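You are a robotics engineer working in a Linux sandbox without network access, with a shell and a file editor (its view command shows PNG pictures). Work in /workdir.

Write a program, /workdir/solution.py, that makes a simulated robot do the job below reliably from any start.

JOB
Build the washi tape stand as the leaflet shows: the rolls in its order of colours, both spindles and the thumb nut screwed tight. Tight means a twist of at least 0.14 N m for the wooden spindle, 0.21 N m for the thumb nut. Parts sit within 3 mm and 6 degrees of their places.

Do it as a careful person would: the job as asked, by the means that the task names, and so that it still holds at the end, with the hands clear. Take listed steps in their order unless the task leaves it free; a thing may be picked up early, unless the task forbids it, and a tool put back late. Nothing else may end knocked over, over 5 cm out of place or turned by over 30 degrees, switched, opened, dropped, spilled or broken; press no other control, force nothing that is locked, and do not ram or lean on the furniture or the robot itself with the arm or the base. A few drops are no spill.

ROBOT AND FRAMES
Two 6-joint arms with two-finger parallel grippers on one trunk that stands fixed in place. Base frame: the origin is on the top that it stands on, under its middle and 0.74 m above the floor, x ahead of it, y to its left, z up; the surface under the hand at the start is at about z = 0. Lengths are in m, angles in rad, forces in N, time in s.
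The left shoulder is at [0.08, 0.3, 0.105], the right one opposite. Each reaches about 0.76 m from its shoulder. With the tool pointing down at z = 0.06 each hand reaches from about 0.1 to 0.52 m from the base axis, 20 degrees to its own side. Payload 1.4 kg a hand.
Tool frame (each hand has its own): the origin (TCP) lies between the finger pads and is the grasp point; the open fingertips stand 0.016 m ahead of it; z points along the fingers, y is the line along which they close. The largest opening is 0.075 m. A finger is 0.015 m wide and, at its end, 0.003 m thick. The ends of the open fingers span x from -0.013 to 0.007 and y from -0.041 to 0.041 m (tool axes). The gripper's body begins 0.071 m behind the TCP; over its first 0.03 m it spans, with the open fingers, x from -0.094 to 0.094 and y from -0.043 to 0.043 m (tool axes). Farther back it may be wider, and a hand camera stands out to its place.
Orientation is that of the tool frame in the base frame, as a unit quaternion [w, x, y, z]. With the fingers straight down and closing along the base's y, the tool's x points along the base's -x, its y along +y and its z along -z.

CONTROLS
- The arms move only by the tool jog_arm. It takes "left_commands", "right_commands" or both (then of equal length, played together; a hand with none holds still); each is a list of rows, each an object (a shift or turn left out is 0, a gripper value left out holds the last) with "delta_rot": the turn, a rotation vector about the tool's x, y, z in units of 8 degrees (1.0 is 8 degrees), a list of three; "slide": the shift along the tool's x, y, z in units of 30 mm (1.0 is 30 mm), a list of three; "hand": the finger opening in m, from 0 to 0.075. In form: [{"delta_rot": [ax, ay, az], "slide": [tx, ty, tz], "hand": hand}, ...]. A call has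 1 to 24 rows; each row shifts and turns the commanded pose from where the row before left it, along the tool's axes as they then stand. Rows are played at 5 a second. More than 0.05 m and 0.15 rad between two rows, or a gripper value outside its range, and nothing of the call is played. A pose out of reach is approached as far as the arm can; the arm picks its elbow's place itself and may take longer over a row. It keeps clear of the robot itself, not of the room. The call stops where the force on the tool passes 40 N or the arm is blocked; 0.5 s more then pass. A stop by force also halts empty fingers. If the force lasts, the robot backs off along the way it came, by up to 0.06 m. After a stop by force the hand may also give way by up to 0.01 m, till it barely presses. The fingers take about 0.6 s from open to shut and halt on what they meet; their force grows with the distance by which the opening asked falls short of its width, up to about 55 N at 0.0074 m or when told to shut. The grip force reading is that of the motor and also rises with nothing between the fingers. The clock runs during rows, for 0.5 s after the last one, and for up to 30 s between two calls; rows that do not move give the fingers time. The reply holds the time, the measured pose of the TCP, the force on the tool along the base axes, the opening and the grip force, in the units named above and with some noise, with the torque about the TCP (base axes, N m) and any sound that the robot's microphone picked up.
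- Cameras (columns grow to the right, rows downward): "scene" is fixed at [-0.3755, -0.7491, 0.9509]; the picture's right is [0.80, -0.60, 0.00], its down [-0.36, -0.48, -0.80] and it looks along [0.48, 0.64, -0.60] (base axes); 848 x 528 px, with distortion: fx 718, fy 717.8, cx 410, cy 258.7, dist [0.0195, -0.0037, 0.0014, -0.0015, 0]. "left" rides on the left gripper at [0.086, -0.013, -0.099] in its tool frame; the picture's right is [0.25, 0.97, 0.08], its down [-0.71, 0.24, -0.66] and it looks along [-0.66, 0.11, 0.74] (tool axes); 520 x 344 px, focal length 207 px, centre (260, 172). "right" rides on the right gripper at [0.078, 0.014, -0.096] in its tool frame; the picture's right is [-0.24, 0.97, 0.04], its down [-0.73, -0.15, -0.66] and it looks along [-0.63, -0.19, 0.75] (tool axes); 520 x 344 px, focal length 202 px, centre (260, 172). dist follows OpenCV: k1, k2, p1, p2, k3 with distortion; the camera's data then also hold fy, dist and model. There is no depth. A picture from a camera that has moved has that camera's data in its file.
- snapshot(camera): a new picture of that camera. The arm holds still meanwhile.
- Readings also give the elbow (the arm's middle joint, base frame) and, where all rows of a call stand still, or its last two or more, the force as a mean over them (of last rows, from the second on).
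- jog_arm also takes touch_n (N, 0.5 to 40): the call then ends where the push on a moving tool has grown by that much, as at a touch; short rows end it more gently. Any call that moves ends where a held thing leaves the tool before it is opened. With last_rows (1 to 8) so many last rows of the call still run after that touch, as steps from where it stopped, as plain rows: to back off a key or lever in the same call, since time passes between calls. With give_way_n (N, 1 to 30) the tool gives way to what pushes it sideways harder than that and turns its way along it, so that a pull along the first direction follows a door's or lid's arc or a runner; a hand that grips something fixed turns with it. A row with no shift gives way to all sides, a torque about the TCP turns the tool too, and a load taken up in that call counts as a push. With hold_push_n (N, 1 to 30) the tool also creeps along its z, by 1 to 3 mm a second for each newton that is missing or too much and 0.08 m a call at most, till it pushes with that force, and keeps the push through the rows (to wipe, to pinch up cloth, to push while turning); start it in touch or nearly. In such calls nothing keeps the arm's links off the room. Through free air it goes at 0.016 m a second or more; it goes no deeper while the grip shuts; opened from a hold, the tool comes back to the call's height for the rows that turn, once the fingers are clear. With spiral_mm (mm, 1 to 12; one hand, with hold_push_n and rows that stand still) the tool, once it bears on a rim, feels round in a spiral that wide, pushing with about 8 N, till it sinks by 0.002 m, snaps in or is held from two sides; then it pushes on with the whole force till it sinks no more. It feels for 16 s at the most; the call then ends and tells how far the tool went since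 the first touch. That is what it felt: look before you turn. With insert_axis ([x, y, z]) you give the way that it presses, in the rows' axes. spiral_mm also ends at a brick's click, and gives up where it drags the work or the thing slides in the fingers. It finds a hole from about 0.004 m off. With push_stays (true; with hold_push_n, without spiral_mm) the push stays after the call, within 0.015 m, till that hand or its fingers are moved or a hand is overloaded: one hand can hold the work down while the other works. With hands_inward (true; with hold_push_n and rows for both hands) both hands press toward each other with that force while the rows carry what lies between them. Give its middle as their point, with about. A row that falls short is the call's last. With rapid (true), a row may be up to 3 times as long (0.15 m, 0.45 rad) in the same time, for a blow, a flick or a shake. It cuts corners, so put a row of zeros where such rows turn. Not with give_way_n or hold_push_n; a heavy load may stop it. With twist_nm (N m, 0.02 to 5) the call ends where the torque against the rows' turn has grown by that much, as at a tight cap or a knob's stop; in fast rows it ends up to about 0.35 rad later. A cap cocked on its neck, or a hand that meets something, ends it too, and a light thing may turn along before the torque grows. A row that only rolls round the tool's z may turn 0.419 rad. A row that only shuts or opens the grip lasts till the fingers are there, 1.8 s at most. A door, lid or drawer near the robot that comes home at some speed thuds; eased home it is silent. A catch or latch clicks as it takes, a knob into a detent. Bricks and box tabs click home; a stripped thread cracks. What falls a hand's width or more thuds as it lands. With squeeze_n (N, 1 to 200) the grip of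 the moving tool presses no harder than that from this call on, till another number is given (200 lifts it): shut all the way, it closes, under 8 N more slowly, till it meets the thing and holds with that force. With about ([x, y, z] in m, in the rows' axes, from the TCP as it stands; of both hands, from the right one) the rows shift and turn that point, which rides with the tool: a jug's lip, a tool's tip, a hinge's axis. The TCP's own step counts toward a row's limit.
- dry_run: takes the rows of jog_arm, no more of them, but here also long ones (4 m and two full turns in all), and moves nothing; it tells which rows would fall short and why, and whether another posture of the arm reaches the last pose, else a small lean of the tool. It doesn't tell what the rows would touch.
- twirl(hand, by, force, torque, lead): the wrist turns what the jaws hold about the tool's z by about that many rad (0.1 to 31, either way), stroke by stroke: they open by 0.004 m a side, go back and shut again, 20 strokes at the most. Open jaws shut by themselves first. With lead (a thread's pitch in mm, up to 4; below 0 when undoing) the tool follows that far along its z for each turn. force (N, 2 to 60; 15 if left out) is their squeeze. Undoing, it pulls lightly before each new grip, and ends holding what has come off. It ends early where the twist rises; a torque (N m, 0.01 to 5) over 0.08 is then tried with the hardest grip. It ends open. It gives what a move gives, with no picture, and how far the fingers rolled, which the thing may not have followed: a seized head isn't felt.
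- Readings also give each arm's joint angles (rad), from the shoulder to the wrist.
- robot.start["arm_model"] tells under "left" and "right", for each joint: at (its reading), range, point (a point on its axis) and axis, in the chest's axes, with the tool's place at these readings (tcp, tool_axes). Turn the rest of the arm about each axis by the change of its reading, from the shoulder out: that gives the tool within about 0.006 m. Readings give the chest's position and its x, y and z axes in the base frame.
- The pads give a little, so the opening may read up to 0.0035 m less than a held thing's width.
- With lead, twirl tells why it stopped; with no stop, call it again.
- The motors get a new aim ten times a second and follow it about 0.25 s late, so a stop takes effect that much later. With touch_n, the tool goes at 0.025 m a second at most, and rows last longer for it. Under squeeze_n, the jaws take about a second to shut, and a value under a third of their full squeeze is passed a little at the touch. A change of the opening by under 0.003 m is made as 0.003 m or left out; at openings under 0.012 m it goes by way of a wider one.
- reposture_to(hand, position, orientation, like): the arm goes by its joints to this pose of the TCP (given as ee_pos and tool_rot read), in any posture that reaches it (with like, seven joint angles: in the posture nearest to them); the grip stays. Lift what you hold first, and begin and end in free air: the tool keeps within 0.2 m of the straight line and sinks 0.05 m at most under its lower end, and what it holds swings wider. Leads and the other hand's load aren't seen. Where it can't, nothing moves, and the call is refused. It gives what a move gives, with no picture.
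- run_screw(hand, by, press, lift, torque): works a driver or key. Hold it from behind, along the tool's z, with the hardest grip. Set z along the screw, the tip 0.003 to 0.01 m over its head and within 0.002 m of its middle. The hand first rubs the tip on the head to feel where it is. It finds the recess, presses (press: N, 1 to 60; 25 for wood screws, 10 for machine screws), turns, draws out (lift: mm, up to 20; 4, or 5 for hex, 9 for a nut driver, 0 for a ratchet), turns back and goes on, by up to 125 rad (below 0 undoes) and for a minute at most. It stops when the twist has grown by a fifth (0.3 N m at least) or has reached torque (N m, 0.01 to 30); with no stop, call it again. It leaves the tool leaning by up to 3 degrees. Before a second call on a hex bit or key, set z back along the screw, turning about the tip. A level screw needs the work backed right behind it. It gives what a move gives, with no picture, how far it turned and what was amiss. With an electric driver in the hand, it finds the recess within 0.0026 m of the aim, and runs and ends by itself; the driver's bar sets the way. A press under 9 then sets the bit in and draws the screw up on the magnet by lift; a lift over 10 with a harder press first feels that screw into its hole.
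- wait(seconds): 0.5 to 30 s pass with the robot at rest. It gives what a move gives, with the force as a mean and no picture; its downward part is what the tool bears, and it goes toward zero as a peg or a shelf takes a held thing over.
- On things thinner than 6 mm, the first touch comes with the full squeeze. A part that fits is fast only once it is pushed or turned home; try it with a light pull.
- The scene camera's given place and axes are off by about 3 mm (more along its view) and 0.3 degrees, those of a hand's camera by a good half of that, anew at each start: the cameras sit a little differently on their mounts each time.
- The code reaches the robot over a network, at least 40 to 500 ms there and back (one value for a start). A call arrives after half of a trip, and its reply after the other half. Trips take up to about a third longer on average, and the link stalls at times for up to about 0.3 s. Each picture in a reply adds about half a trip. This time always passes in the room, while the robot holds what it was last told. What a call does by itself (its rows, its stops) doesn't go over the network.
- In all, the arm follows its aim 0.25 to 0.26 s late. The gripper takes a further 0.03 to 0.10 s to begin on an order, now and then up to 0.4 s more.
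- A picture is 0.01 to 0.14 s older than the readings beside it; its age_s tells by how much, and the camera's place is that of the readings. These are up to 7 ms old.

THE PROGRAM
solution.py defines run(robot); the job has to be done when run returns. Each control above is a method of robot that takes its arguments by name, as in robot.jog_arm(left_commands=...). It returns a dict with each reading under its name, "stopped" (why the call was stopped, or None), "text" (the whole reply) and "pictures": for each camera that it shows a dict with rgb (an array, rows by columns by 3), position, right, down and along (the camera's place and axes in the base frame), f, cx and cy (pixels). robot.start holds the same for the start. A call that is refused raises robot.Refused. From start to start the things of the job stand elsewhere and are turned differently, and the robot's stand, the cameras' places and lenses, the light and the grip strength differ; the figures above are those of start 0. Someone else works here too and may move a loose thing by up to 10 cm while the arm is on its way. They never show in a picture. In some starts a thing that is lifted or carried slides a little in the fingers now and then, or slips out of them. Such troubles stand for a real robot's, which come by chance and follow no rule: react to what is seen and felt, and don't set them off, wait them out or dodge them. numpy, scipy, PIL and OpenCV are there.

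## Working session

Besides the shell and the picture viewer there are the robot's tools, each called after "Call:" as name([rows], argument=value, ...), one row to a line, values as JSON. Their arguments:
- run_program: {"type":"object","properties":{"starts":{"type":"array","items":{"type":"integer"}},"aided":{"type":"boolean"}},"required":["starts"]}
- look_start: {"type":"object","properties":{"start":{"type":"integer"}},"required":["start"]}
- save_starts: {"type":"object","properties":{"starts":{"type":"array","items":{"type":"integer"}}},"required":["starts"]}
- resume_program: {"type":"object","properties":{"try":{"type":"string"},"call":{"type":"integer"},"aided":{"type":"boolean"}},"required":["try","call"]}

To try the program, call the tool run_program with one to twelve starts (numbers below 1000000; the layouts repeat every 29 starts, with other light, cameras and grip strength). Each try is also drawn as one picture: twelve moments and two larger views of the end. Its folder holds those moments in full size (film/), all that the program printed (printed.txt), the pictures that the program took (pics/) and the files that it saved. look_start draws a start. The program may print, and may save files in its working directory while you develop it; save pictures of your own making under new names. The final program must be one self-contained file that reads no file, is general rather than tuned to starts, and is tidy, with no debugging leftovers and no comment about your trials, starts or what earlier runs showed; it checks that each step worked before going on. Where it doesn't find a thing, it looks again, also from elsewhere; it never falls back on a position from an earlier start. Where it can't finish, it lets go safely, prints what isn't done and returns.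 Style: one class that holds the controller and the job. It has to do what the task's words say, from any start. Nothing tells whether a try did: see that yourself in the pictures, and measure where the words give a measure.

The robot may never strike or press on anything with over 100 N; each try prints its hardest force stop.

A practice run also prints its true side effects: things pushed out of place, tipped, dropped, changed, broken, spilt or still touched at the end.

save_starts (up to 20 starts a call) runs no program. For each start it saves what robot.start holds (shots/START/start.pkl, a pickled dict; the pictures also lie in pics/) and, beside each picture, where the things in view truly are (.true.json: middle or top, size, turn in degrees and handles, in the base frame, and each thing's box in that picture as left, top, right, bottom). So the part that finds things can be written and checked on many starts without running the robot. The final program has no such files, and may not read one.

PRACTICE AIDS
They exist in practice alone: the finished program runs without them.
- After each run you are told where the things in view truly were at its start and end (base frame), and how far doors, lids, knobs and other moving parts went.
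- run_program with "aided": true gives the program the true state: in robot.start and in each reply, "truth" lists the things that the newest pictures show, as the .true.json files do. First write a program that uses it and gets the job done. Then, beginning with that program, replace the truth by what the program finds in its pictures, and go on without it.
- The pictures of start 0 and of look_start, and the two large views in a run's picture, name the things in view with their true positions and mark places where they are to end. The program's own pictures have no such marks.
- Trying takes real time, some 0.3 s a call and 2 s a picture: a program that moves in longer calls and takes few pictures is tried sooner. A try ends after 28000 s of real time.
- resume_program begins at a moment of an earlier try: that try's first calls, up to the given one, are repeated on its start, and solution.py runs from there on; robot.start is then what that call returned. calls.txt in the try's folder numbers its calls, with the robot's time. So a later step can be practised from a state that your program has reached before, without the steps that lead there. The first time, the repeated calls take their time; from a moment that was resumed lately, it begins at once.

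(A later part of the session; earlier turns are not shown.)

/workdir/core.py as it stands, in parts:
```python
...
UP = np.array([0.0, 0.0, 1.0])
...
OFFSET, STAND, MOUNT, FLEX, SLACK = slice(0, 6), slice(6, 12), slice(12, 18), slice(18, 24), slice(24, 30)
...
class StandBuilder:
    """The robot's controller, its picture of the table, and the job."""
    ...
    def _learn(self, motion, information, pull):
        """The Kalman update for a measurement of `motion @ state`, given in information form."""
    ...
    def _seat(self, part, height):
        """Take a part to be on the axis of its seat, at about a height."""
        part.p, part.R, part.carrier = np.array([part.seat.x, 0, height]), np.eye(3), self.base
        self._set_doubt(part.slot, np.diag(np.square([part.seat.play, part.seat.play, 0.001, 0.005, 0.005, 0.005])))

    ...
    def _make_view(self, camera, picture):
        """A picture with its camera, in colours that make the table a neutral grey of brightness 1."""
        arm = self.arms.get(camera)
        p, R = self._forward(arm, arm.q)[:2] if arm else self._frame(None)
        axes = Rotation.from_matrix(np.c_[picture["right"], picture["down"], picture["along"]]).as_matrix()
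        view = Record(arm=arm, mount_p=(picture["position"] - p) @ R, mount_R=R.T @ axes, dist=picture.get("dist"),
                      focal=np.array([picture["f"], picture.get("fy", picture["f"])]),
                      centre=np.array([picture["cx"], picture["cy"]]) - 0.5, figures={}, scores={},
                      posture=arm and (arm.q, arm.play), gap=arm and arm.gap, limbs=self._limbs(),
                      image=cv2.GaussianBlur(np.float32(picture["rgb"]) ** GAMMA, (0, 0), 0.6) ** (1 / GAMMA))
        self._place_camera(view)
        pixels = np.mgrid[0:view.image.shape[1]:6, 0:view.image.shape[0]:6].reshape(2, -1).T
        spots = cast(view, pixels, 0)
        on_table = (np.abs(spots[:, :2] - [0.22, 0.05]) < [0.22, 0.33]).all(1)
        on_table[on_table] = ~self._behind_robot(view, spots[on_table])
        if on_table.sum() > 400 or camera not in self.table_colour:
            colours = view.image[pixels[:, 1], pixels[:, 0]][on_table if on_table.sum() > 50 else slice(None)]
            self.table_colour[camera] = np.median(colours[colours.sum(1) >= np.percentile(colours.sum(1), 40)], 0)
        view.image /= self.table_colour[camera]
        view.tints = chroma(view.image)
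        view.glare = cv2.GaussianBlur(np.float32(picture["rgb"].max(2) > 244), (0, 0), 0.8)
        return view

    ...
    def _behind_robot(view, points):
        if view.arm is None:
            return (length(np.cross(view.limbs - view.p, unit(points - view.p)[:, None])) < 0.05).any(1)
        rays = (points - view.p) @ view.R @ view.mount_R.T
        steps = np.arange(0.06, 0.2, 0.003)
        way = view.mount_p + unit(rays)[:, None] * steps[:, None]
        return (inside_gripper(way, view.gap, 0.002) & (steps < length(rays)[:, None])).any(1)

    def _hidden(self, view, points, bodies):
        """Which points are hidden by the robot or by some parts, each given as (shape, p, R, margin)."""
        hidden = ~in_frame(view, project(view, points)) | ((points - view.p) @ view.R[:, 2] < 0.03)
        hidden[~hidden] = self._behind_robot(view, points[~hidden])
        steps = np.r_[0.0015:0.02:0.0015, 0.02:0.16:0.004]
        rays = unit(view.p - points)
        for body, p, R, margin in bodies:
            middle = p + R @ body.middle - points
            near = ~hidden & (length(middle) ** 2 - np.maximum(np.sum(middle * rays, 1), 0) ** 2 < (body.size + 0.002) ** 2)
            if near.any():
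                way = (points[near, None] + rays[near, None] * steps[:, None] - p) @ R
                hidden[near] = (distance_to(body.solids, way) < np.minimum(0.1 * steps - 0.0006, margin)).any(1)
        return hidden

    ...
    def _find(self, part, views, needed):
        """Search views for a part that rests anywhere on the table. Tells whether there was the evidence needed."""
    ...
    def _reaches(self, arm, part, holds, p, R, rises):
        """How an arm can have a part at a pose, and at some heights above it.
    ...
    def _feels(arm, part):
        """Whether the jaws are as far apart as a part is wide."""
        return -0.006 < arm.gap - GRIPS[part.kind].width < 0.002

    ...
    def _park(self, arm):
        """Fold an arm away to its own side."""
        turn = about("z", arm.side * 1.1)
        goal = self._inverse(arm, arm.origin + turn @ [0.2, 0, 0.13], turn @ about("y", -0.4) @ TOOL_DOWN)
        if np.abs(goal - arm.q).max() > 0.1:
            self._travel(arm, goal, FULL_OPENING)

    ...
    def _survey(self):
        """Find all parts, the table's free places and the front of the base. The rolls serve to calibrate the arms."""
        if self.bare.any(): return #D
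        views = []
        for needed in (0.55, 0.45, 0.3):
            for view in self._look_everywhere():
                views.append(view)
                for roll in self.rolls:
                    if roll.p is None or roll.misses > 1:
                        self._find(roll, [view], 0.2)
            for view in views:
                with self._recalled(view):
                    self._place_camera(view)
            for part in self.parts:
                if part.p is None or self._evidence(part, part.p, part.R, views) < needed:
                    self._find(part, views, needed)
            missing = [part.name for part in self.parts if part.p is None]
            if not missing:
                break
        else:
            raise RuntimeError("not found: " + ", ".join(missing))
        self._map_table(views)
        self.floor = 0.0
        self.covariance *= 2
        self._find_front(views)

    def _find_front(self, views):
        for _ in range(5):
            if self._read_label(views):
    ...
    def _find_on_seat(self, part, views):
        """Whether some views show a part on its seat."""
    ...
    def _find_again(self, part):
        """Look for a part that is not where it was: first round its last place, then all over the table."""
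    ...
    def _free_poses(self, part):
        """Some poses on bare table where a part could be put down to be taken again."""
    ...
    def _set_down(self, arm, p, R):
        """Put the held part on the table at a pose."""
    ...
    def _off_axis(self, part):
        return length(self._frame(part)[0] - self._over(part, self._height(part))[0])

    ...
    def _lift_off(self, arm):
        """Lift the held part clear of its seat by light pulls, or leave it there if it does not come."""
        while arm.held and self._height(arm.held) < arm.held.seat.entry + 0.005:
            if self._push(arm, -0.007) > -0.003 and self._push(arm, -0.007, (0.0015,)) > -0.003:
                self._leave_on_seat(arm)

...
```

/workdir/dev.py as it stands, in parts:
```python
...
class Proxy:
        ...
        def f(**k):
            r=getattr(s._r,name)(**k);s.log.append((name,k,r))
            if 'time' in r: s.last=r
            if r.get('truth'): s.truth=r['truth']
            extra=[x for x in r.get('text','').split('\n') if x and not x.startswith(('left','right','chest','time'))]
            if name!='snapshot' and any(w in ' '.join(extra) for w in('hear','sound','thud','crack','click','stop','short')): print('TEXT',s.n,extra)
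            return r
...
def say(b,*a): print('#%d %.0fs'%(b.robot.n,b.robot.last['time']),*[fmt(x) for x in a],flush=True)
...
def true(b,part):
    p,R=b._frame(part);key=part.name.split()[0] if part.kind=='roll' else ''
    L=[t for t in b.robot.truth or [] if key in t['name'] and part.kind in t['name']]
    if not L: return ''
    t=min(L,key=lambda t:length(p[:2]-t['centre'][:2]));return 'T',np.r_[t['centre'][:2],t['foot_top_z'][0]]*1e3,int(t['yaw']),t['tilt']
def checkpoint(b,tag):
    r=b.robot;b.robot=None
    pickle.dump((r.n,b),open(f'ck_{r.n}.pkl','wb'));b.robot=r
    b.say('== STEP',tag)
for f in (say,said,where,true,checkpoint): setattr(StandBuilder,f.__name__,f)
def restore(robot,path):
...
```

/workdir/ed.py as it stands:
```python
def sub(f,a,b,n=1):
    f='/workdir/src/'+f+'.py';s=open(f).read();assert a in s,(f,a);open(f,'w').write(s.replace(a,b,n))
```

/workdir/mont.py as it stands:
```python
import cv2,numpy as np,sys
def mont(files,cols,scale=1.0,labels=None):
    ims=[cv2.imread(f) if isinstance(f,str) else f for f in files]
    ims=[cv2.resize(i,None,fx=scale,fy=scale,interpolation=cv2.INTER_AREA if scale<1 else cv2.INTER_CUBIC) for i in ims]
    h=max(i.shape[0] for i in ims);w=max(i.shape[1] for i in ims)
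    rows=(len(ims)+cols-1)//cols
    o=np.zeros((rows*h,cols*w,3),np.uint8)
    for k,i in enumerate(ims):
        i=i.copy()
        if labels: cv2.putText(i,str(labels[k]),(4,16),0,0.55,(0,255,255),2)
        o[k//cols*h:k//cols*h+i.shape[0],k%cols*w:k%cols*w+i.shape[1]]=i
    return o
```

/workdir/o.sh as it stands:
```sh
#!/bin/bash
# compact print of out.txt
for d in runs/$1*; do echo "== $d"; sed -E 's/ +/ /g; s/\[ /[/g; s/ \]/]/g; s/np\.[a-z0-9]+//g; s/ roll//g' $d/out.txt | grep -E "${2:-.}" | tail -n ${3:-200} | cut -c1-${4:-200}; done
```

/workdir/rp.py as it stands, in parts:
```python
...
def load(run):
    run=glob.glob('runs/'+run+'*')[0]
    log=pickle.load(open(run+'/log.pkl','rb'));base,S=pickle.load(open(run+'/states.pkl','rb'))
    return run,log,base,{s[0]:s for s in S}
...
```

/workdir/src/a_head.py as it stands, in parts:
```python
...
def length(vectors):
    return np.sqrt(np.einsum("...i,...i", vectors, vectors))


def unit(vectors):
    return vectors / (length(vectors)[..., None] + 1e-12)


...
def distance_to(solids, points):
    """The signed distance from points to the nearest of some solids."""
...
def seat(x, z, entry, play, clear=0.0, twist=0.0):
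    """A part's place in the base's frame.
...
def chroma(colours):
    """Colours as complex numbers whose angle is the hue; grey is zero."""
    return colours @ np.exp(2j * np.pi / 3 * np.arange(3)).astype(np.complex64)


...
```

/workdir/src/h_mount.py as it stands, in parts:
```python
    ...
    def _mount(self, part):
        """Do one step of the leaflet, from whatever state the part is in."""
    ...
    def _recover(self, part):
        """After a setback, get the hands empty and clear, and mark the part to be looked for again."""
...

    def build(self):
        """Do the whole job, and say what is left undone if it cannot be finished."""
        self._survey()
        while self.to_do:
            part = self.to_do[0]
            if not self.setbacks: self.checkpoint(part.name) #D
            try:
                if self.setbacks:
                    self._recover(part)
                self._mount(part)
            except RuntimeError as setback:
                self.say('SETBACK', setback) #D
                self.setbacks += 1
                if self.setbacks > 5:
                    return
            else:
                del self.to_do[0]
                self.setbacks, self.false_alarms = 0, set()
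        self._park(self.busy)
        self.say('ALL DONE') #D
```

```bash
cd /workdir && ./o.sh 020_start133 '^#(51[0-9]|52[0-9]|53[0-8]|19[2-9]|20[0-9]) ' 60 200; cat ov.py | head -40
```

```text
== runs/020_start133
#193 356s look 2 base None ((purple 0.00))
#195 358s look 1 base None ((purple 0.00) (right 0.00))
#195 358s SETBACK the right spindle is not where it was
#205 372s find right spindle 4 1.41 [448.1 272.2 14.0] [-1.00 -0.05 0.00]
#205 372s plan right spindle left cost 8.35 1.76 2.58 tilt 52.00 via ([0.14 0.04 0.00] 1.00)
#207 377s look 2 base None ((left s 0.36) (purple 0.00))
#209 379s look 1 base None ((purple 0.00) (right 0.00))
#510 782s down 62.00 ([-1.1 -0.5 64.1] [0.66 -0.04]) [1.2 0.8 2.9]
#511 782s look 6 base 0.98 ((right 0.44) (left s 0.41)) held 0.84 [-1.1 -0.2 21.3] [-1.4 -0.5]
#511 782s checked ([-1.7 0.5 62.5] [1.0 -0.2]) 61.50
#514 785s look 7 base 0.99 ((right 0.58) (left s 0.37))
#514 785s MOUNTED green [-49.1 0.1 63.6] (T [301.0 279.0 56.0] 147 0) (T [310.0 232.0 -7.0] -78 0)
#514 785s == STEP pink
#514 785s plan pink left cost 1.06 0.30 0.61 tilt -14.00 via None
#516 788s look 0 base None ((pink r 0.07))
#516 788s SETBACK the pink is not where it was
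#526 803s find pink 4 1.53 [414.6 -49.8 -0.0] [-0.00 -0.00 1.00]
#526 803s plan pink left cost 1.35 0.33 0.66 tilt -14.00 via None
#528 807s caught up pink [-13.7 -7.5 0.0] -0.00 0.07 0.80
#528 807s look 1 base None ()
#530 808s look 1 base None ()
#536 815s seized 42.60 [3.6 -0.0 20.4] [0.7 -0.4 3.2]
"""overlay of believed poses on logged looks: ov.py 'run:n,n run:n' cols scale [x0 y0 x1 y1] """
import sys,glob,pickle
from dev import *
from mont import mont
ims=[];names=[];box=list(map(int,sys.argv[4:8])) or [0,0,520,344]
kind=lambda n:'roll' if 'roll' in n else 'spindle' if 'spindle' in n else n.split()[-1]
for item in sys.argv[1].split():
  run,ns=item.split(':');ns=eval('['+ns+']');run=glob.glob('runs/'+run+'*')[0]
  log=pickle.load(open(run+'/log.pkl','rb'));base,S=pickle.load(open(run+'/states.pkl','rb'))
  for n,p,R,gap,poses,seen,sc in S:
    if n not in ns: continue
    pic=list(log[n-base][2]['pictures'].values())[0];im=cv2.imdecode(pic['rgb'],1)[...,::-1].copy()
    im=(255*(cv2.resize(im,None,fx=2,fy=2,interpolation=cv2.INTER_CUBIC)/255.)**0.75).astype(np.uint8)
    v=Record(p=p,R=R,dist=None,focal=np.array([pic['f']]*2),centre=np.array([pic['cx'],pic['cy']])-.5)
    for name,(pp,RR) in poses.items():
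        e=SHAPES[kind(name)].edges
        f=np.einsum("nij,nj->ni", e[:, 2:4], (p - pp) @ RR - e[:, 0]) > 0
        P=e[(f[:,0]!=f[:,1])|(f[:,0]&e[:,4].any(1)),0]
        if name=='base': P=np.r_[P,[[0,0,ROD_TOP],[STUD_OFFSET,0,STUD_TOP],[-STUD_OFFSET,0,STUD_TOP]]]
        elif seen.get(name) is None: continue
        P=P@RR.T+pp;P=P[(P-p)@R[:,2]>0.02]
        col={True:(0,255,0),False:(0,0,255),None:(255,128,0)}[seen.get(name)]
        for u in project(v,P): cv2.circle(im,tuple(np.clip(u*2+.5,-9,2000).astype(int).tolist()),0,col,-1)
    ims.append(im[2*box[1]:2*box[3],2*box[0]:2*box[2]]);names.append(run[-3:]+':'+str(n))
cv2.imwrite('tmp/m1.jpg',mont(ims,int(sys.argv[2]),float(sys.argv[3]),names))
```

```bash
cd /workdir && export OMP_NUM_THREADS=1 && python3 ov.py '020_start133:195,516,528,530' 2 1.3
```

```text
(no output)
```

View /workdir/tmp/m1.jpg

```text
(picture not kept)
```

```bash
cd /workdir && export OMP_NUM_THREADS=1 && cat > g13.py <<'E'
"""belief minus truth at picks; and calibration drift over checkpoints"""
import pickle,glob,re,sys,numpy as np
from dev import *
for d in sorted(glob.glob('runs/'+sys.argv[1]+'*')):
    log=pickle.load(open(d+'/log.pkl','rb'));base,S=pickle.load(open(d+'/states.pkl','rb'))
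    cks=sorted(glob.glob(d+'/ck_*.pkl'),key=lambda f:int(f.split('_')[-1][:-4]))
    B=[pickle.load(open(f,'rb'))[1] for f in cks]
    o=[];name=None;done=set()
    for l in open(d+'/out.txt'):
        m=re.match(r'#(\d+) \S+ plan (\w+ \w+) (\w+)',l)
        if m: name=m[2];arm=m[3]
        m=re.match(r'#(\d+) \S+ seized',l)
        if m and 'spindle' not in name and name not in done:
            done.add(name);n=int(m[1]);s=[s for s in S if s[0]<n][-1]
            key=name.split()
            L=[t for _,_,r in log[:s[0]-base+1] for t in r.get('truth') or [] if key[0] in t['name'] and key[1] in t['name']]
            p=s[4][name][0];t=min(L[::-1],key=lambda t:length(p[:2]-t['centre'][:2]))['centre']
            p0=[x for x in B[0].parts if x.name==name][0].p
            o.append('%s%s(%d,%d) %s>%s'%(name[:3],arm[0].upper(),t[0]*100,t[1]*100,np.round((p0-t)[:2]*1e3).astype(int).tolist(),np.round((p-t)[:2]*1e3).astype(int).tolist()))
    print(d[5:],*o)
    if len(sys.argv)>2:
        for b in B[:4]+B[-1:]: print('  ',' '.join('%.0f'%x for x in b.errors[b.left.slot][:24]*1e3),b.base.p*1e3)
        print('sd',' '.join('%.1f'%x for x in np.sqrt(np.diag(B[0].covariance))[:24]*1e3))
        print('sd',' '.join('%.1f'%x for x in np.sqrt(np.diag(B[-1].covariance))[:24]*1e3))
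E
python3 g13.py 020 1
```

```text
020_start125 braL(24,8) [1, -1]>[-1, -1] redL(45,1) [1, -2]>[1, 3] teaL(30,36) [0, 0]>[-5, 1] oraL(19,20) [0, -1]>[-2, -1] bluL(16,31) [0, -1]>[-4, -1] yelL(36,2) [1, -2]>[-1, 1] purL(48,34) [1, 0]>[-5, 5] greL(41,-10) [1, -2]>[3, 0] pinL(19,45) [0, 0]>[-7, 0] keeL(44,41) [0, -3]>[-6, 3] thuL(28,17) [1, -4]>[-2, 0]
   -7 11 -11 28 -33 6 4 2 3 2 -14 3 -2 1 -4 3 -1 0 0 0 -0 1 8 0 [392.95 184.63   0.05]
   -10 7 8 18 -35 -1 3 -1 3 2 -17 8 -2 2 -4 3 -1 -3 0 -0 -1 4 12 0 [393.16 184.29  -0.12]
   -17 14 -4 18 -32 1 -0 0 1 -2 -16 5 -2 3 -6 1 -1 -6 0 0 0 0 1 0 [389.22 189.29   0.38]
   -18 1 -4 20 -30 5 0 -0 0 -1 -13 4 -2 3 -6 0 -1 -4 0 1 1 -4 4 0 [389.66 189.67  -0.32]
   -7 3 -1 18 -31 5 -0 -0 3 1 -13 15 -2 2 -5 1 -2 -2 0 1 0 2 14 0 [390.16 188.82  -0.2 ]
sd 17.2 10.1 24.4 18.3 2.8 6.5 7.3 6.8 4.6 3.7 4.1 16.9 1.0 1.5 1.3 2.4 4.1 4.4 0.0 0.8 2.6 6.7 7.2 11.3
sd 16.0 1.9 3.8 1.7 0.6 2.6 3.0 2.1 0.8 0.9 1.2 15.9 0.3 0.5 0.5 0.3 1.8 1.9 0.0 0.1 0.7 1.7 4.0 11.3
020_start131 braL(26,28) [-3, 4]>[-1, 4] redL(30,19) [-2, 3]>[-1, 2] teaL(54,58) [-2, 5]>[1, 4] oraL(42,21) [-1, 4]>[0, 2] bluL(10,41) [-3, 5]>[-1, 5] yelL(42,46) [-2, 5]>[1, 3] purL(44,55) [-2, 5]>[1, 4] greL(19,29) [-3, 4]>[-1, 4] pinL(39,9) [-1, 3]>[-1, 3] keeL(37,59) [-2, 5]>[-1, 3] thuL(21,16) [-3, 4]>[-1, 3]
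   3 7 11 -32 19 -14 -6 3 4 -2 -16 -3 1 -0 -0 1 2 1 0 0 1 6 14 0 [349.49 361.93  -0.64]
   2 8 18 -31 20 -21 -6 3 3 -1 -18 -6 0 -0 -0 1 5 -5 0 0 -1 7 16 0 [350.57 361.69  -0.99]
   -1 7 -8 -25 21 -21 -6 3 3 -1 -18 -10 0 -1 0 1 5 -6 0 0 3 3 18 0 [350.44 361.52  -0.76]
   -1 5 -9 -27 21 -20 -5 2 3 -1 -18 -11 0 -1 0 1 5 -6 0 1 4 4 21 0 [350.91 360.36  -0.72]
   1 3 5 -29 21 -19 -5 2 3 -1 -17 -9 0 -0 1 1 5 -5 0 1 2 6 20 0 [350.81 360.89  -0.55]
sd 16.9 3.7 17.0 9.9 1.0 5.6 6.3 5.6 2.4 1.2 1.7 16.5 0.8 0.8 1.2 1.1 3.3 4.4 0.0 0.3 2.5 4.4 6.6 11.3
sd 16.3 1.6 3.8 1.3 0.5 2.5 2.2 2.0 0.5 0.8 1.0 16.1 0.3 0.2 0.3 0.4 1.5 2.0 0.0 0.1 0.7 1.3 2.8 11.3
020_start133 braL(14,14) [3, -3]>[7, -5] redL(30,9) [3, -5]>[6, -8] teaL(13,45) [6, -2]>[13, -1] oraL(26,1) [2, -6]>[4, -9] bluL(30,47) [6, -4]>[13, -5] yelL(34,2) [3, -7]>[5, -10] purL(41,45) [6, -5]>[13, -7] greL(29,38) [5, -4]>[10, -5] pinL(41,-3) [3, -7]>[-2, -16] keeL(20,30) [5, -4]>[8, -5] thuL(41,15) [4, -6]>[6, -10]
   5 8 -14 -90 -23 -41 -19 -2 8 2 1 -0 0 2 0 2 1 1 0 -0 1 5 6 -0 [314.54 226.22  -0.27]
   5 1 -29 -86 -24 -41 -17 -1 10 5 0 -0 -0 1 2 5 0 0 0 0 3 7 19 -0 [316.65 226.19  -0.64]
   14 14 -28 -87 -25 -41 -16 0 10 6 -1 0 0 -1 2 0 -1 -2 0 -1 3 7 22 -1 [317.9  225.46  -0.82]
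   18 9 -25 -88 -25 -41 -15 0 10 6 0 3 0 -1 2 0 -1 -2 0 -1 3 7 24 -1 [319.02 224.75  -1.16]
   17 -5 -9 -91 -26 -36 -14 -2 10 6 1 5 1 -0 2 -1 -4 5 0 0 1 9 24 -1 [317.22 224.23  -1.  ]
sd 14.6 7.3 19.1 11.0 2.2 5.8 6.6 6.1 3.1 1.9 3.4 14.7 0.9 1.0 1.2 1.7 3.7 4.5 0.0 0.6 2.2 4.0 7.1 11.3
sd 13.7 1.7 2.6 1.3 0.5 2.4 2.4 2.0 0.5 0.8 1.1 13.9 0.3 0.3 0.3 0.4 1.6 1.9 0.0 0.1 0.5 1.0 3.8 11.3
020_start138
   -8 12 -12 46 -14 44 7 2 3 7 -15 5 0 1 -4 -1 1 1 0 0 1 2 3 -0 [435.24  18.3    0.01]
   -8 12 -12 46 -14 44 7 2 3 7 -15 5 0 1 -4 -1 1 1 0 0 1 2 3 -0 [435.24  18.3    0.01]
sd 16.7 10.1 24.5 19.2 3.3 6.4 6.8 6.2 5.0 4.5 4.8 16.6 0.9 1.4 1.6 2.2 4.1 4.4 0.0 0.8 2.6 6.3 7.8 11.3
sd 16.7 10.1 24.5 19.2 3.3 6.4 6.8 6.2 5.0 4.5 4.8 16.6 0.9 1.4 1.6 2.2 4.1 4.4 0.0 0.8 2.6 6.3 7.8 11.3
```

```bash
cd /workdir && export OMP_NUM_THREADS=1 && python3 - <<'E'
from ed import sub
sub('c_see','''        on_table[on_table] = ~self._behind_robot(view, spots[on_table])
        if on_table.sum() > 400 or camera not in self.table_colour:
            colours = view.image[pixels[:, 1], pixels[:, 0]][on_table if on_table.sum() > 50 else slice(None)]
''','''        on_table[on_table] = ~self._behind_robot(view, spots[on_table])
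        colours = view.image[pixels[:, 1], pixels[:, 0]]
        if camera in self.table_colour:
            balanced = colours / self.table_colour[camera]
            on_table &= np.abs(chroma(balanced)) < 0.25 * balanced.mean(1)
        if on_table.sum() > 400 or camera not in self.table_colour:
            colours = colours[on_table] if on_table.sum() > 50 else colours
''')
sub('c_see','''        steps = np.r_[0.0015:0.02:0.0015, 0.02:0.16:0.004]
        rays = unit(view.p - points)
''','''        steps = np.r_[0.0015:0.02:0.0015, 0.02:np.clip(length(view.p - points).min(), 0.1, 0.3):0.004]
        rays = unit(view.p - points)
''')
sub('f_survey','''        self.covariance *= 2
''','''        self.covariance *= 2
        # From here on the left arm's foot fixes the table frame, so that the map stays true.
        foot = [OFFSET.start, STAND.start, STAND.start + 1, STAND.stop - 1]
        self._learn(np.eye(len(self.covariance))[foot], 1e7 * np.eye(len(foot)), np.zeros(len(foot)))
''')
s=open('src/h_mount.py').read()
k=s.index('    def build(self):')
s=s[:k]+'''    def _do_step(self, part):
        """Mount a part, and try anew after each of the first few setbacks."""
        self.setbacks, self.false_alarms = 0, set()
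        self.checkpoint(part.name) #D
        while True:
            try:
                if self.setbacks:
                    self._recover(part)
                return self._mount(part)
            except (RuntimeError, ValueError, self.robot.Refused):
                self.setback() #D
                self.setbacks += 1
                if self.setbacks > 7:
                    raise

    def _stand_down(self):
        """Leave both hands empty and clear of the work."""
        for arm in self.arms.values():
            for _ in range(3):
                with suppress(RuntimeError, ValueError, self.robot.Refused):
                    if arm.held or (self.to_do and arm is self.busy):
                        self._recover(self.to_do[0])
                    self._park(arm)
                    break

    def build(self):
        """Do the whole job, and say what is left undone if it cannot be finished."""
        try:
            self._survey()
            while self.to_do:
                self._do_step(self.to_do[0])
                del self.to_do[0]
            print("The stand is built.")
        except Exception as trouble:
            self.setback() #D
            print(f"Gave up: {trouble}. Not mounted, or not tight: {', '.join(part.name for part in self.to_do)}.")
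        self._stand_down()


def run(robot):
    StandBuilder(robot).build()
'''
open('src/h_mount.py','w').write(s)
d=open('dev.py').read()
d=d.replace("for f in (say,said,where,true,checkpoint)","""def setback(b):
    e=sys.exc_info()[1];b.say('SETBACK',repr(e)[:150])
    if type(e) is not RuntimeError: traceback.print_exc(file=sys.stdout)
for f in (say,said,where,true,checkpoint,setback)""")
open('dev.py','w').write(d)
E
python3 build.py; grep -n "_hidden" src/*.py; cat solution.py
```

```text
unused own in _relative_motion
unused margin in _travel
unused self in _tool_for
undefined suppress in _stand_down
src/c_see.py:68:    def _hidden(self, view, points, bodies):
src/c_see.py:103:        free = ~self._hidden(view, points, self._bodies(part) + riders + [(part.shape, p, R, -0.0004)])
src/d_find.py:93:            shown = ~self._hidden(view, points, self._bodies(self.base))
import sys,glob; sys.path.insert(0,'/workdir')
from dev import *
def main(r): StandBuilder(r).build()
def run(robot): harness(robot,main)
```

```bash
cd /workdir && export OMP_NUM_THREADS=1 && python3 - <<'E'
from ed import sub
sub('a_head','from contextlib import contextmanager','from contextlib import contextmanager, suppress')
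sub('c_see','''        steps = np.r_[0.0015:0.02:0.0015, 0.02:np.clip(length(view.p - points).min(), 0.1, 0.3):0.004]
        rays = unit(view.p - points)
''','''        rays, distances = unit(view.p - points), length(view.p - points)
        steps = np.r_[0.0015:0.02:0.0015, 0.02:min(distances.max(), 0.26):0.004]
''')
sub('c_see','''                way = (points[near, None] + rays[near, None] * steps[:, None] - p) @ R
                hidden[near] = (distance_to(body.solids, way) < np.minimum(0.1 * steps - 0.0006, margin)).any(1)
''','''                way = points[near, None] + rays[near, None] * np.minimum(steps, distances[near, None])[..., None]
                gaps = distance_to(body.solids, (way - p) @ R)
                hidden[near] = (gaps < np.minimum(0.1 * steps - 0.0006, margin)).any(1)
''')
sub('f_survey','''        for search, needed in searches:
            views += search
            if self._find_on_seat(part, views) or self._find(part, views, needed):
                break
        else:
            if not mounted:
                raise RuntimeError(f"the {part.name} cannot be found")
            self._seat(part, part.seat.z)
        part.misses, self.floor = 0, 0.0
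''','''        try:
            for search, needed in searches:
                views += search
                if self._find_on_seat(part, views) or self._find(part, views, needed):
                    break
        finally:
            part.misses, self.floor = 0, 0.0
        if part.p is None:
            if not mounted:
                raise RuntimeError(f"the {part.name} cannot be found")
            self._seat(part, part.seat.z)
''')
sub('h_mount','''            if self.base.p is None:
                self._find_again(self.base)
            if self._off_axis(part) < 0.02:
                self._lift_off(arm)
        if arm.held and self._feels(arm, part):
            for pose in self._free_poses(part):
                if np.isfinite(self._reaches(arm, part, (part.p[None], part.R[None]), *pose, (0.002, 0.025)).cost.min()):
                    self._set_down(arm, *pose)
                    return
        part.misses = 2
''','''            if self.base.p is not None and self._off_axis(part) < 0.02:
                self._lift_off(arm)
        if arm.held and self._feels(arm, part):
            self._put_aside(arm)
        part.misses = 2
''')
sub('g_carry','''    def _fetch(self, part):''','''    def _put_aside(self, arm):
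        """Leave the held part at a free place, letting go of it as low as the hand can get."""
        part = arm.held
        for height in (0, 0.004, 0.01, 0.02):
            for p, R in self._free_poses(part):
                if np.isfinite(self._reaches(arm, part, None, p + height * UP, R, (0.002, 0.025)).cost.min()):
                    self._set_down(arm, p + height * UP, R)
                    return

    def _fetch(self, part):''')
sub('g_carry','(part.p[None], part.R[None])','None')
sub('h_mount','(part.p[None], part.R[None])','None')
sub('e_move','''        For each hold and each turn about the part's own axis it gives the tool's pose and a cost, which is infinite
        where the arm cannot reach or would run into something. After setbacks, chance has a say in it.
        """
''','''        For each hold (None: the present one) and each turn about the part's own axis it gives the tool's pose and a
        cost, which is infinite where the arm cannot reach or would run into something. After setbacks, chance has a
        say in it.
        """
        holds = holds or (part.p[None], part.R[None])
''')
E
python3 build.py; python3 -c "
for L in (22,0,2,16,18,4,5,8,19,20,24,13): print(145+L,end=',')"
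```

```text
unused own in _relative_motion
unused margin in _travel
unused self in _tool_for
167,145,147,161,163,149,150,153,164,165,169,158,
```

Call:
run_program(starts=[167,145,147,161,163,149,150,153,164,165,169,158], aided=true)

```text
start 167: the simulator could not run this start; take another

start 145: the simulator could not run this start; take another

start 147: the simulator could not run this start; take another

start 161: the program ran to its end; ended at 1341 s after 848 calls; force stops 0; side effects: none; picture: runs/021_start161/film.png
truly, at the start (base frame, m): iron stand base middle [0.357, 0.054, 0.048], turned -101.0 degrees; brass tube middle [0.291, -0.115, 0.03], turned -84.0 degrees; red dotty washi roll middle [0.481, -0.068, 0.005], turned -138.0 degrees; orange dotty washi roll middle [0.264, 0.061, 0.005], turned 103.0 degrees; yellow dotty washi roll middle [0.193, -0.032, 0.005], turned -61.0 degrees; green dotty washi roll middle [0.476, 0.072, 0.005], turned -144.0 degrees; teal dotty washi roll middle [0.384, -0.132, 0.005], turned 133.0 degrees; blue dotty washi roll middle [0.238, 0.238, 0.005], turned -117.0 degrees; purple dotty washi roll middle [0.324, 0.247, 0.005], turned -87.0 degrees; pink dotty washi roll middle [0.178, -0.18, 0.005], turned 166.0 degrees; keeper bar middle [0.46, 0.158, 0.003], turned -14.0 degrees; wooden spindle middle [0.426, 0.25, 0.012], turned 148.0 degrees; wooden spindle middle [0.219, 0.143, 0.012], turned 30.0 degrees; thumb nut middle [0.333, -0.19, 0.005], turned 153.0 degrees; brass press cap middle [0.387, -0.26, 0.004], turned 129.0 degrees; brass press cap middle [0.415, -0.333, 0.004], turned 29.0 degrees
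truly, at the end (base frame, m): iron stand base middle [0.357, 0.054, 0.048], turned -101.0 degrees; brass tube middle [0.357, 0.055, 0.048], turned -111.0 degrees; red dotty washi roll middle [0.367, 0.102, 0.023], turned 12.0 degrees; orange dotty washi roll middle [0.366, 0.101, 0.038], turned -131.0 degrees; yellow dotty washi roll middle [0.367, 0.101, 0.053], turned -84.0 degrees; green dotty washi roll middle [0.366, 0.101, 0.068], turned -148.0 degrees; teal dotty washi roll middle [0.348, 0.008, 0.023], turned -165.0 degrees; blue dotty washi roll middle [0.348, 0.007, 0.038], turned 175.0 degrees; purple dotty washi roll middle [0.347, 0.007, 0.053], turned 157.0 degrees; pink dotty washi roll middle [0.347, 0.007, 0.068], turned 132.0 degrees; keeper bar middle [0.356, 0.056, 0.085], turned -102.0 degrees; wooden spindle middle [0.348, 0.007, 0.052], turned 124.0 degrees; wooden spindle middle [0.367, 0.102, 0.052], turned -103.0 degrees; thumb nut middle [0.357, 0.054, 0.097], turned 164.0 degrees; plaque back middle [0.297, -0.484, 0.025], turned -94.0 degrees; yellow star charm middle [0.247, -0.347, 0.002], turned -103.0 degrees

start 163: the program ran to its end; ended at 1197 s after 719 calls; force stops 0; side effects: none; picture: runs/021_start163/film.png
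truly, at the start (base frame, m): iron stand base middle [0.394, 0.044, 0.05], turned -78.0 degrees; brass tube middle [0.234, -0.002, 0.032], turned -103.0 degrees; red dotty washi roll middle [0.18, 0.025, 0.007], turned -76.0 degrees; orange dotty washi roll middle [0.409, -0.105, 0.007], turned -178.0 degrees; yellow dotty washi roll middle [0.461, 0.189, 0.007], turned -11.0 degrees; green dotty washi roll middle [0.085, -0.072, 0.007], turned -167.0 degrees; teal dotty washi roll middle [0.479, 0.055, 0.007], turned -145.0 degrees; blue dotty washi roll middle [0.211, -0.124, 0.007], turned 149.0 degrees; purple dotty washi roll middle [0.284, 0.164, 0.007], turned -113.0 degrees; pink dotty washi roll middle [0.146, 0.193, 0.007], turned 69.0 degrees; keeper bar middle [0.337, 0.318, 0.005], turned 65.0 degrees; wooden spindle middle [0.294, 0.222, 0.014], turned 165.0 degrees; wooden spindle middle [0.482, 0.312, 0.014], turned 22.0 degrees; thumb nut middle [0.379, -0.163, 0.007], turned -26.0 degrees; brass press cap middle [0.372, -0.33, 0.006], turned 61.0 degrees; brass press cap middle [0.389, -0.245, 0.006], turned 99.0 degrees
truly, at the end (base frame, m): iron stand base middle [0.394, 0.043, 0.05], turned -78.0 degrees; brass tube middle [0.393, 0.044, 0.05], turned -118.0 degrees; red dotty washi roll middle [0.384, 0.09, 0.025], turned 57.0 degrees; orange dotty washi roll middle [0.385, 0.09, 0.04], turned 173.0 degrees; yellow dotty washi roll middle [0.384, 0.09, 0.055], turned -63.0 degrees; green dotty washi roll middle [0.384, 0.09, 0.07], turned -104.0 degrees; teal dotty washi roll middle [0.404, -0.004, 0.025], turned -79.0 degrees; blue dotty washi roll middle [0.403, -0.003, 0.04], turned -178.0 degrees; purple dotty washi roll middle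 [0.404, -0.004, 0.055], turned 175.0 degrees; pink dotty washi roll middle [0.404, -0.004, 0.07], turned 22.0 degrees; keeper bar middle [0.393, 0.044, 0.087], turned -79.0 degrees; wooden spindle middle [0.384, 0.09, 0.054], turned 15.0 degrees; thumb nut middle [0.394, 0.043, 0.099], turned 170.0 degrees; plaque back middle [0.291, -0.427, 0.027], turned -95.0 degrees; thick spacer frame middle [0.203, -0.625, 0.019], turned -95.0 degrees; clear pane middle [0.292, -0.633, 0.015], turned -95.0 degrees

start 149: the simulator could not run this start; take another

start 150: the program ran to its end; ended at 1048 s after 640 calls; force stops 0; side effects: none; picture: runs/021_start150/film.png
truly, at the start (base frame, m): iron stand base middle [0.353, 0.099, 0.042], turned -78.0 degrees; brass tube middle [0.335, -0.016, 0.023], turned -59.0 degrees; red dotty washi roll middle [0.468, 0.176, -0.002], turned -173.0 degrees; orange dotty washi roll middle [0.49, 0.007, -0.002], turned 69.0 degrees; yellow dotty washi roll middle [0.24, -0.13, -0.002], turned -61.0 degrees; green dotty washi roll middle [0.198, 0.283, -0.002], turned -55.0 degrees; teal dotty washi roll middle [0.305, 0.228, -0.002], turned 98.0 degrees; blue dotty washi roll middle [0.409, -0.022, -0.002], turned -141.0 degrees; purple dotty washi roll middle [0.208, 0.199, -0.002], turned -35.0 degrees; pink dotty washi roll middle [0.496, -0.137, -0.002], turned 71.0 degrees; keeper bar middle [0.337, 0.304, -0.004], turned 180.0 degrees; wooden spindle middle [0.174, 0.122, 0.005], turned 178.0 degrees; wooden spindle middle [0.097, 0.044, 0.005], turned 164.0 degrees; thumb nut middle [0.265, 0.039, -0.002], turned -13.0 degrees; brass press cap middle [0.416, -0.317, -0.003],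 turned 45.0 degrees; brass press cap middle [0.371, -0.262, -0.003], turned 143.0 degrees
truly, at the end (base frame, m): iron stand base middle [0.352, 0.099, 0.042], turned -80.0 degrees; brass tube middle [0.352, 0.099, 0.041], turned -74.0 degrees; red dotty washi roll middle [0.344, 0.146, 0.016], turned 7.0 degrees; orange dotty washi roll middle [0.343, 0.147, 0.031], turned -104.0 degrees; yellow dotty washi roll middle [0.344, 0.147, 0.046], turned -59.0 degrees; green dotty washi roll middle [0.343, 0.147, 0.061], turned -149.0 degrees; teal dotty washi roll middle [0.36, 0.053, 0.016], turned 49.0 degrees; blue dotty washi roll middle [0.361, 0.052, 0.031], turned -154.0 degrees; purple dotty washi roll middle [0.36, 0.053, 0.046], turned 17.0 degrees; pink dotty washi roll middle [0.36, 0.053, 0.061], turned 133.0 degrees; keeper bar middle [0.351, 0.098, 0.078], turned 100.0 degrees; wooden spindle middle [0.36, 0.052, 0.046], turned -80.0 degrees; wooden spindle middle [0.344, 0.147, 0.046], turned -55.0 degrees; thumb nut middle [0.352, 0.099, 0.09], turned -4.0 degrees; thick spacer frame middle [0.329, -0.641, 0.01], turned -84.0 degrees; plaque back middle [0.378, -0.43, 0.019], turned -84.0 degrees

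start 153: the program ran to its end; ended at 925 s after 688 calls; force stops 0; side effects: none; picture: runs/021_start153/film.png
truly, at the start (base frame, m): iron stand base middle [0.33, 0.302, 0.045], turned -80.0 degrees; brass tube middle [0.241, 0.16, 0.026], turned -116.0 degrees; red dotty washi roll middle [0.325, 0.02, 0.002], turned 93.0 degrees; orange dotty washi roll middle [0.118, 0.511, 0.002], turned -73.0 degrees; yellow dotty washi roll middle [0.337, 0.536, 0.002], turned 77.0 degrees; green dotty washi roll middle [0.11, -0.01, 0.002], turned 49.0 degrees; teal dotty washi roll middle [0.311, 0.484, 0.002], turned 54.0 degrees; blue dotty washi roll middle [0.423, 0.344, 0.002], turned 10.0 degrees; purple dotty washi roll middle [0.421, 0.061, 0.002], turned -132.0 degrees; pink dotty washi roll middle [0.206, 0.126, 0.002], turned 142.0 degrees; keeper bar middle [0.141, 0.371, -0.001], turned 86.0 degrees; wooden spindle middle [0.336, 0.149, 0.008], turned 21.0 degrees; wooden spindle middle [0.449, 0.243, 0.008], turned -85.0 degrees; thumb nut middle [0.181, 0.201, 0.001], turned -179.0 degrees; starry backing board middle [0.381, -0.246, 0.01], turned -94.0 degrees; shaker plaque leaflet middle [0.571, -0.3, 0.127], turned -94.0 degrees
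truly, at the end (base frame, m): iron stand base middle [0.329, 0.302, 0.045], turned -80.0 degrees; brass tube middle [0.329, 0.302, 0.044], turned -74.0 degrees; red dotty washi roll middle [0.321, 0.348, 0.02], turned -162.0 degrees; orange dotty washi roll middle [0.321, 0.348, 0.035], turned -134.0 degrees; yellow dotty washi roll middle [0.322, 0.349, 0.05], turned 40.0 degrees; green dotty washi roll middle [0.322, 0.349, 0.065], turned 74.0 degrees; teal dotty washi roll middle [0.336, 0.255, 0.02], turned -28.0 degrees; blue dotty washi roll middle [0.336, 0.255, 0.035], turned -78.0 degrees; purple dotty washi roll middle [0.338, 0.255, 0.05], turned -58.0 degrees; pink dotty washi roll middle [0.337, 0.255, 0.065], turned 171.0 degrees; keeper bar middle [0.141, 0.371, -0.001], turned 86.0 degrees; wooden spindle middle [0.321, 0.349, 0.049], turned 57.0 degrees; wooden spindle middle [0.337, 0.254, 0.049], turned -85.0 degrees; thumb nut middle [0.181, 0.201, 0.001], turned -179.0 degrees; thick spacer frame middle [0.186, -0.437, 0.013], turned -94.0 degrees; clear pane middle [0.276, -0.444, 0.01], turned -94.0 degrees

start 164: the program ran to its end; ended at 1057 s after 655 calls; force stops 0; side effects: none; picture: runs/021_start164/film.png
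truly, at the start (base frame, m): iron stand base middle [0.306, 0.095, 0.048], turned -93.0 degrees; brass tube middle [0.154, 0.041, 0.029], turned -103.0 degrees; red dotty washi roll middle [0.349, -0.077, 0.004], turned 13.0 degrees; orange dotty washi roll middle [0.127, 0.228, 0.004], turned 66.0 degrees; yellow dotty washi roll middle [0.211, -0.153, 0.004], turned -103.0 degrees; green dotty washi roll middle [0.266, -0.084, 0.004], turned 180.0 degrees; teal dotty washi roll middle [0.204, 0.255, 0.004], turned 65.0 degrees; blue dotty washi roll middle [0.214, 0.178, 0.004], turned -10.0 degrees; purple dotty washi roll middle [0.206, 0.098, 0.004], turned -100.0 degrees; pink dotty washi roll middle [0.412, 0.179, 0.004], turned -21.0 degrees; keeper bar middle [0.334, 0.309, 0.002], turned -34.0 degrees; wooden spindle middle [0.445, -0.183, 0.011], turned 43.0 degrees; wooden spindle middle [0.398, 0.123, 0.011], turned 168.0 degrees; thumb nut middle [0.156, -0.059, 0.004], turned -114.0 degrees; brass press cap middle [0.367, -0.297, 0.003], turned 124.0 degrees; starry backing board middle [0.386, -0.433, 0.012], turned -92.0 degrees
truly, at the end (base frame, m): iron stand base middle [0.306, 0.095, 0.048], turned -93.0 degrees; brass tube middle [0.306, 0.096, 0.047], turned -137.0 degrees; red dotty washi roll middle [0.309, 0.143, 0.022], turned -45.0 degrees; orange dotty washi roll middle [0.309, 0.144, 0.037], turned 96.0 degrees; yellow dotty washi roll middle [0.309, 0.144, 0.052], turned -110.0 degrees; green dotty washi roll middle [0.308, 0.144, 0.067], turned 164.0 degrees; teal dotty washi roll middle [0.304, 0.047, 0.022], turned 86.0 degrees; blue dotty washi roll middle [0.304, 0.047, 0.037], turned 33.0 degrees; purple dotty washi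 roll middle [0.303, 0.047, 0.052], turned -20.0 degrees; pink dotty washi roll middle [0.303, 0.047, 0.067], turned -49.0 degrees; keeper bar middle [0.306, 0.096, 0.084], turned -93.0 degrees; wooden spindle middle [0.309, 0.143, 0.052], turned 106.0 degrees; wooden spindle middle [0.303, 0.047, 0.052], turned 4.0 degrees; thumb nut middle [0.306, 0.095, 0.096], turned 7.0 degrees; plaque back middle [0.276, -0.43, 0.025], turned -92.0 degrees; thick spacer frame middle [0.2, -0.633, 0.016], turned -92.0 degrees

start 165: the program did not end by itself; ended at 48 s after 29 calls; force stops 0; side effects: none; picture: runs/021_start165/film.png
truly, at the start (base frame, m): iron stand base middle [0.267, 0.048, 0.043], turned 173.0 degrees; brass tube middle [0.219, -0.024, 0.024], turned -109.0 degrees; red dotty washi roll middle [0.34, 0.34, -0.001], turned -167.0 degrees; orange dotty washi roll middle [0.414, 0.277, -0.001], turned 120.0 degrees; yellow dotty washi roll middle [0.244, -0.104, -0.001], turned 64.0 degrees; green dotty washi roll middle [0.433, 0.116, -0.001], turned -112.0 degrees; teal dotty washi roll middle [0.107, -0.042, -0.001], turned 113.0 degrees; blue dotty washi roll middle [0.407, 0.002, -0.001], turned -53.0 degrees; purple dotty washi roll middle [0.364, -0.131, -0.001], turned -117.0 degrees; pink dotty washi roll middle [0.333, -0.206, -0.001], turned 146.0 degrees; keeper bar middle [0.212, 0.287, -0.003], turned -41.0 degrees; wooden spindle middle [0.179, 0.193, 0.006], turned 164.0 degrees; wooden spindle middle [0.333, 0.16, 0.006], turned -94.0 degrees; thumb nut middle [0.371, -0.058, -0.001], turned -102.0 degrees; brass press cap middle [0.397, -0.324, -0.002], turned 144.0 degrees; brass press cap middle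 [0.408, -0.256, -0.002], turned 90.0 degrees
truly, at the end (base frame, m): iron stand base middle [0.267, 0.048, 0.043], turned 173.0 degrees; brass tube middle [0.219, -0.024, 0.024], turned -109.0 degrees; red dotty washi roll middle [0.34, 0.34, -0.001], turned -167.0 degrees; orange dotty washi roll middle [0.414, 0.277, -0.001], turned 120.0 degrees; yellow dotty washi roll middle [0.244, -0.104, -0.001], turned 64.0 degrees; green dotty washi roll middle [0.433, 0.116, -0.001], turned -112.0 degrees; teal dotty washi roll middle [0.107, -0.042, -0.001], turned 113.0 degrees; blue dotty washi roll middle [0.407, 0.002, -0.001], turned -53.0 degrees; purple dotty washi roll middle [0.364, -0.131, -0.001], turned -117.0 degrees; pink dotty washi roll middle [0.333, -0.206, -0.001], turned 146.0 degrees; keeper bar middle [0.212, 0.287, -0.003], turned -41.0 degrees; wooden spindle middle [0.179, 0.193, 0.006], turned 164.0 degrees; wooden spindle middle [0.333, 0.16, 0.006], turned -94.0 degrees; thumb nut middle [0.371, -0.058, -0.001], turned -102.0 degrees; plaque back middle [0.289, -0.455, 0.02], turned -91.0 degrees; pink disc charm middle [0.154, -0.337, -0.004], turned -41.0 degrees

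start 169: the program ran to its end; ended at 1104 s after 698 calls; force stops 0; side effects: none; picture: runs/021_start169/film.png
truly, at the start (base frame, m): iron stand base middle [0.314, 0.346, 0.046], turned -68.0 degrees; brass tube middle [0.229, 0.274, 0.027], turned -112.0 degrees; red dotty washi roll middle [0.283, 0.605, 0.003], turned 143.0 degrees; orange dotty washi roll middle [0.196, 0.449, 0.003], turned 178.0 degrees; yellow dotty washi roll middle [0.248, 0.128, 0.003], turned 169.0 degrees; green dotty washi roll middle [0.452, 0.119, 0.003], turned -118.0 degrees; teal dotty washi roll middle [0.034, 0.485, 0.003], turned 8.0 degrees; blue dotty washi roll middle [0.349, 0.223, 0.003], turned -65.0 degrees; purple dotty washi roll middle [0.349, 0.478, 0.003], turned 170.0 degrees; pink dotty washi roll middle [0.431, 0.557, 0.003], turned -69.0 degrees; keeper bar middle [0.076, 0.592, 0.0], turned -179.0 degrees; wooden spindle middle [0.337, 0.586, 0.009], turned 81.0 degrees; wooden spindle middle [0.456, 0.267, 0.009], turned -135.0 degrees; thumb nut middle [0.126, 0.245, 0.002], turned -80.0 degrees; clear pane middle [0.366, -0.351, 0.011], turned -85.0 degrees; teal front frame middle [0.456, -0.344, 0.011], turned -85.0 degrees
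truly, at the end (base frame, m): iron stand base middle [0.314, 0.346, 0.046], turned -67.0 degrees; brass tube middle [0.315, 0.347, 0.045], turned -119.0 degrees; red dotty washi roll middle [0.295, 0.391, 0.021], turned 143.0 degrees; orange dotty washi roll middle [0.295, 0.391, 0.036], turned 177.0 degrees; yellow dotty washi roll middle [0.296, 0.39, 0.051], turned -96.0 degrees; green dotty washi roll middle [0.295, 0.391, 0.066], turned -93.0 degrees; teal dotty washi roll middle [0.332, 0.302, 0.021], turned -132.0 degrees; blue dotty washi roll middle [0.332, 0.302, 0.036], turned 46.0 degrees; purple dotty washi roll middle [0.332, 0.302, 0.051], turned 67.0 degrees; pink dotty washi roll middle [0.332, 0.302, 0.066], turned -125.0 degrees; keeper bar middle [0.315, 0.347, 0.083], turned 112.0 degrees; wooden spindle middle [0.333, 0.302, 0.05], turned 58.0 degrees; wooden spindle middle [0.296, 0.391, 0.05], turned -102.0 degrees; thumb nut middle [0.314, 0.346, 0.095], turned -150.0 degrees; thick spacer frame middle [0.277, -0.359, 0.014], turned -85.0 degrees; clear pane middle [0.366, -0.351, 0.011], turned -85.0 degrees

start 158: the program ran to its end; ended at 1201 s after 700 calls; force stops 0; side effects: none; picture: runs/021_start158/film.png
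truly, at the start (base frame, m): iron stand base middle [0.284, 0.071, 0.045], turned 176.0 degrees; brass tube middle [0.227, -0.006, 0.026], turned -45.0 degrees; red dotty washi roll middle [0.475, 0.079, 0.002], turned 11.0 degrees; orange dotty washi roll middle [0.47, -0.171, 0.002], turned -126.0 degrees; yellow dotty washi roll middle [0.362, -0.015, 0.002], turned -143.0 degrees; green dotty washi roll middle [0.277, 0.33, 0.002], turned 54.0 degrees; teal dotty washi roll middle [0.374, -0.077, 0.002], turned 28.0 degrees; blue dotty washi roll middle [0.268, 0.234, 0.002], turned -106.0 degrees; purple dotty washi roll middle [0.164, 0.264, 0.002], turned 79.0 degrees; pink dotty washi roll middle [0.372, -0.139, 0.002], turned 16.0 degrees; keeper bar middle [0.349, 0.279, -0.001], turned 107.0 degrees; wooden spindle middle [0.448, 0.246, 0.008], turned -66.0 degrees; wooden spindle middle [0.437, 0.125, 0.008], turned 58.0 degrees; thumb nut middle [0.121, 0.182, 0.001], turned -69.0 degrees; brass press cap middle [0.39, -0.33, 0.001], turned 62.0 degrees; brass press cap middle [0.338, -0.274, 0.001], turned 126.0 degrees
truly, at the end (base frame, m): iron stand base middle [0.285, 0.071, 0.045], turned 175.0 degrees; red dotty washi roll middle [0.332, 0.067, 0.02], turned 167.0 degrees; orange dotty washi roll middle [0.332, 0.067, 0.035], turned -113.0 degrees; yellow dotty washi roll middle [0.333, 0.067, 0.05], turned -62.0 degrees; green dotty washi roll middle [0.333, 0.067, 0.065], turned 58.0 degrees; teal dotty washi roll middle [0.236, 0.074, 0.02], turned -56.0 degrees; blue dotty washi roll middle [0.236, 0.075, 0.035], turned -117.0 degrees; purple dotty washi roll middle [0.237, 0.074, 0.05], turned 39.0 degrees; pink dotty washi roll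 middle [0.238, 0.075, 0.065], turned 113.0 degrees; keeper bar middle [0.285, 0.071, 0.082], turned 175.0 degrees; wooden spindle middle [0.237, 0.075, 0.049], turned 58.0 degrees; wooden spindle middle [0.332, 0.067, 0.049], turned 43.0 degrees; thumb nut middle [0.285, 0.071, 0.094], turned 8.0 degrees; pink disc charm middle [0.269, -0.409, -0.001], turned -87.0 degrees; yellow star charm middle [0.245, -0.331, -0.001], turned -81.0 degrees; plaque back middle [0.37, -0.459, 0.022], turned -84.0 degrees
```

```bash
cd /workdir; ls runs/021_start165; cat runs/021_start165/printed.txt | tail -5; ./o.sh 021_start165 . 8; tail -3 runs/021_start165/calls.txt | cut -c1-200; free -m; ./o.sh 021_start153 'SETB|plan keeper|Gave|Trace|Error' 14 200
```

```text
calls.txt
film
film.png
out.txt
pics
printed.txt
solution.py
== runs/021_start165
#29 48s find base 13 2.58 [264.7 47.9 -0.0] [0.00 0.00 1.00]
#29 48s find keeper bar 13 2.41 [207.6 287.1 -0.0] [-0.00 -0.00 1.00]
27 45.4 s snapshot
28 48.3 s jog_arm
29 48.3 s snapshot
               total        used        free      shared  buff/cache   available
Mem:            3984         348        3176          13         689        3635
Swap:              0           0           0
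== runs/021_start153
#665 901s SETBACK RuntimeError('no grasp takes the keeper bar to its place')
#675 918s plan keeper bar left cost 4.32 2.12 1.26 tilt 7.00 via None
#676 918s plan keeper bar left cost 4.55 2.12 1.26 tilt -21.00 via None
#677 918s plan keeper bar left cost 4.95 2.12 1.26 tilt 14.00 via None
#678 918s plan keeper bar left cost 5.33 2.12 1.26 tilt 0.00 via None
#679 918s plan keeper bar left cost 5.35 2.12 1.26 tilt -7.00 via None
#680 918s plan keeper bar left cost 5.48 2.12 1.26 tilt 21.00 via None
#681 918s plan keeper bar left cost 5.87 2.12 1.26 tilt -28.00 via None
#682 918s plan keeper bar left cost 7.35 2.12 1.26 tilt 28.00 via None
#683 918s plan keeper bar left cost 7.41 2.12 1.26 tilt 35.00 via None
#684 918s plan keeper bar left cost 7.58 2.12 1.26 tilt -14.00 via None
#685 918s SETBACK RuntimeError('no grasp takes the keeper bar to its place')
#685 918s SETBACK RuntimeError('no grasp takes the keeper bar to its place')
Gave up: no grasp takes the keeper bar to its place. Not mounted, or not tight: keeper bar, thumb nut.
```

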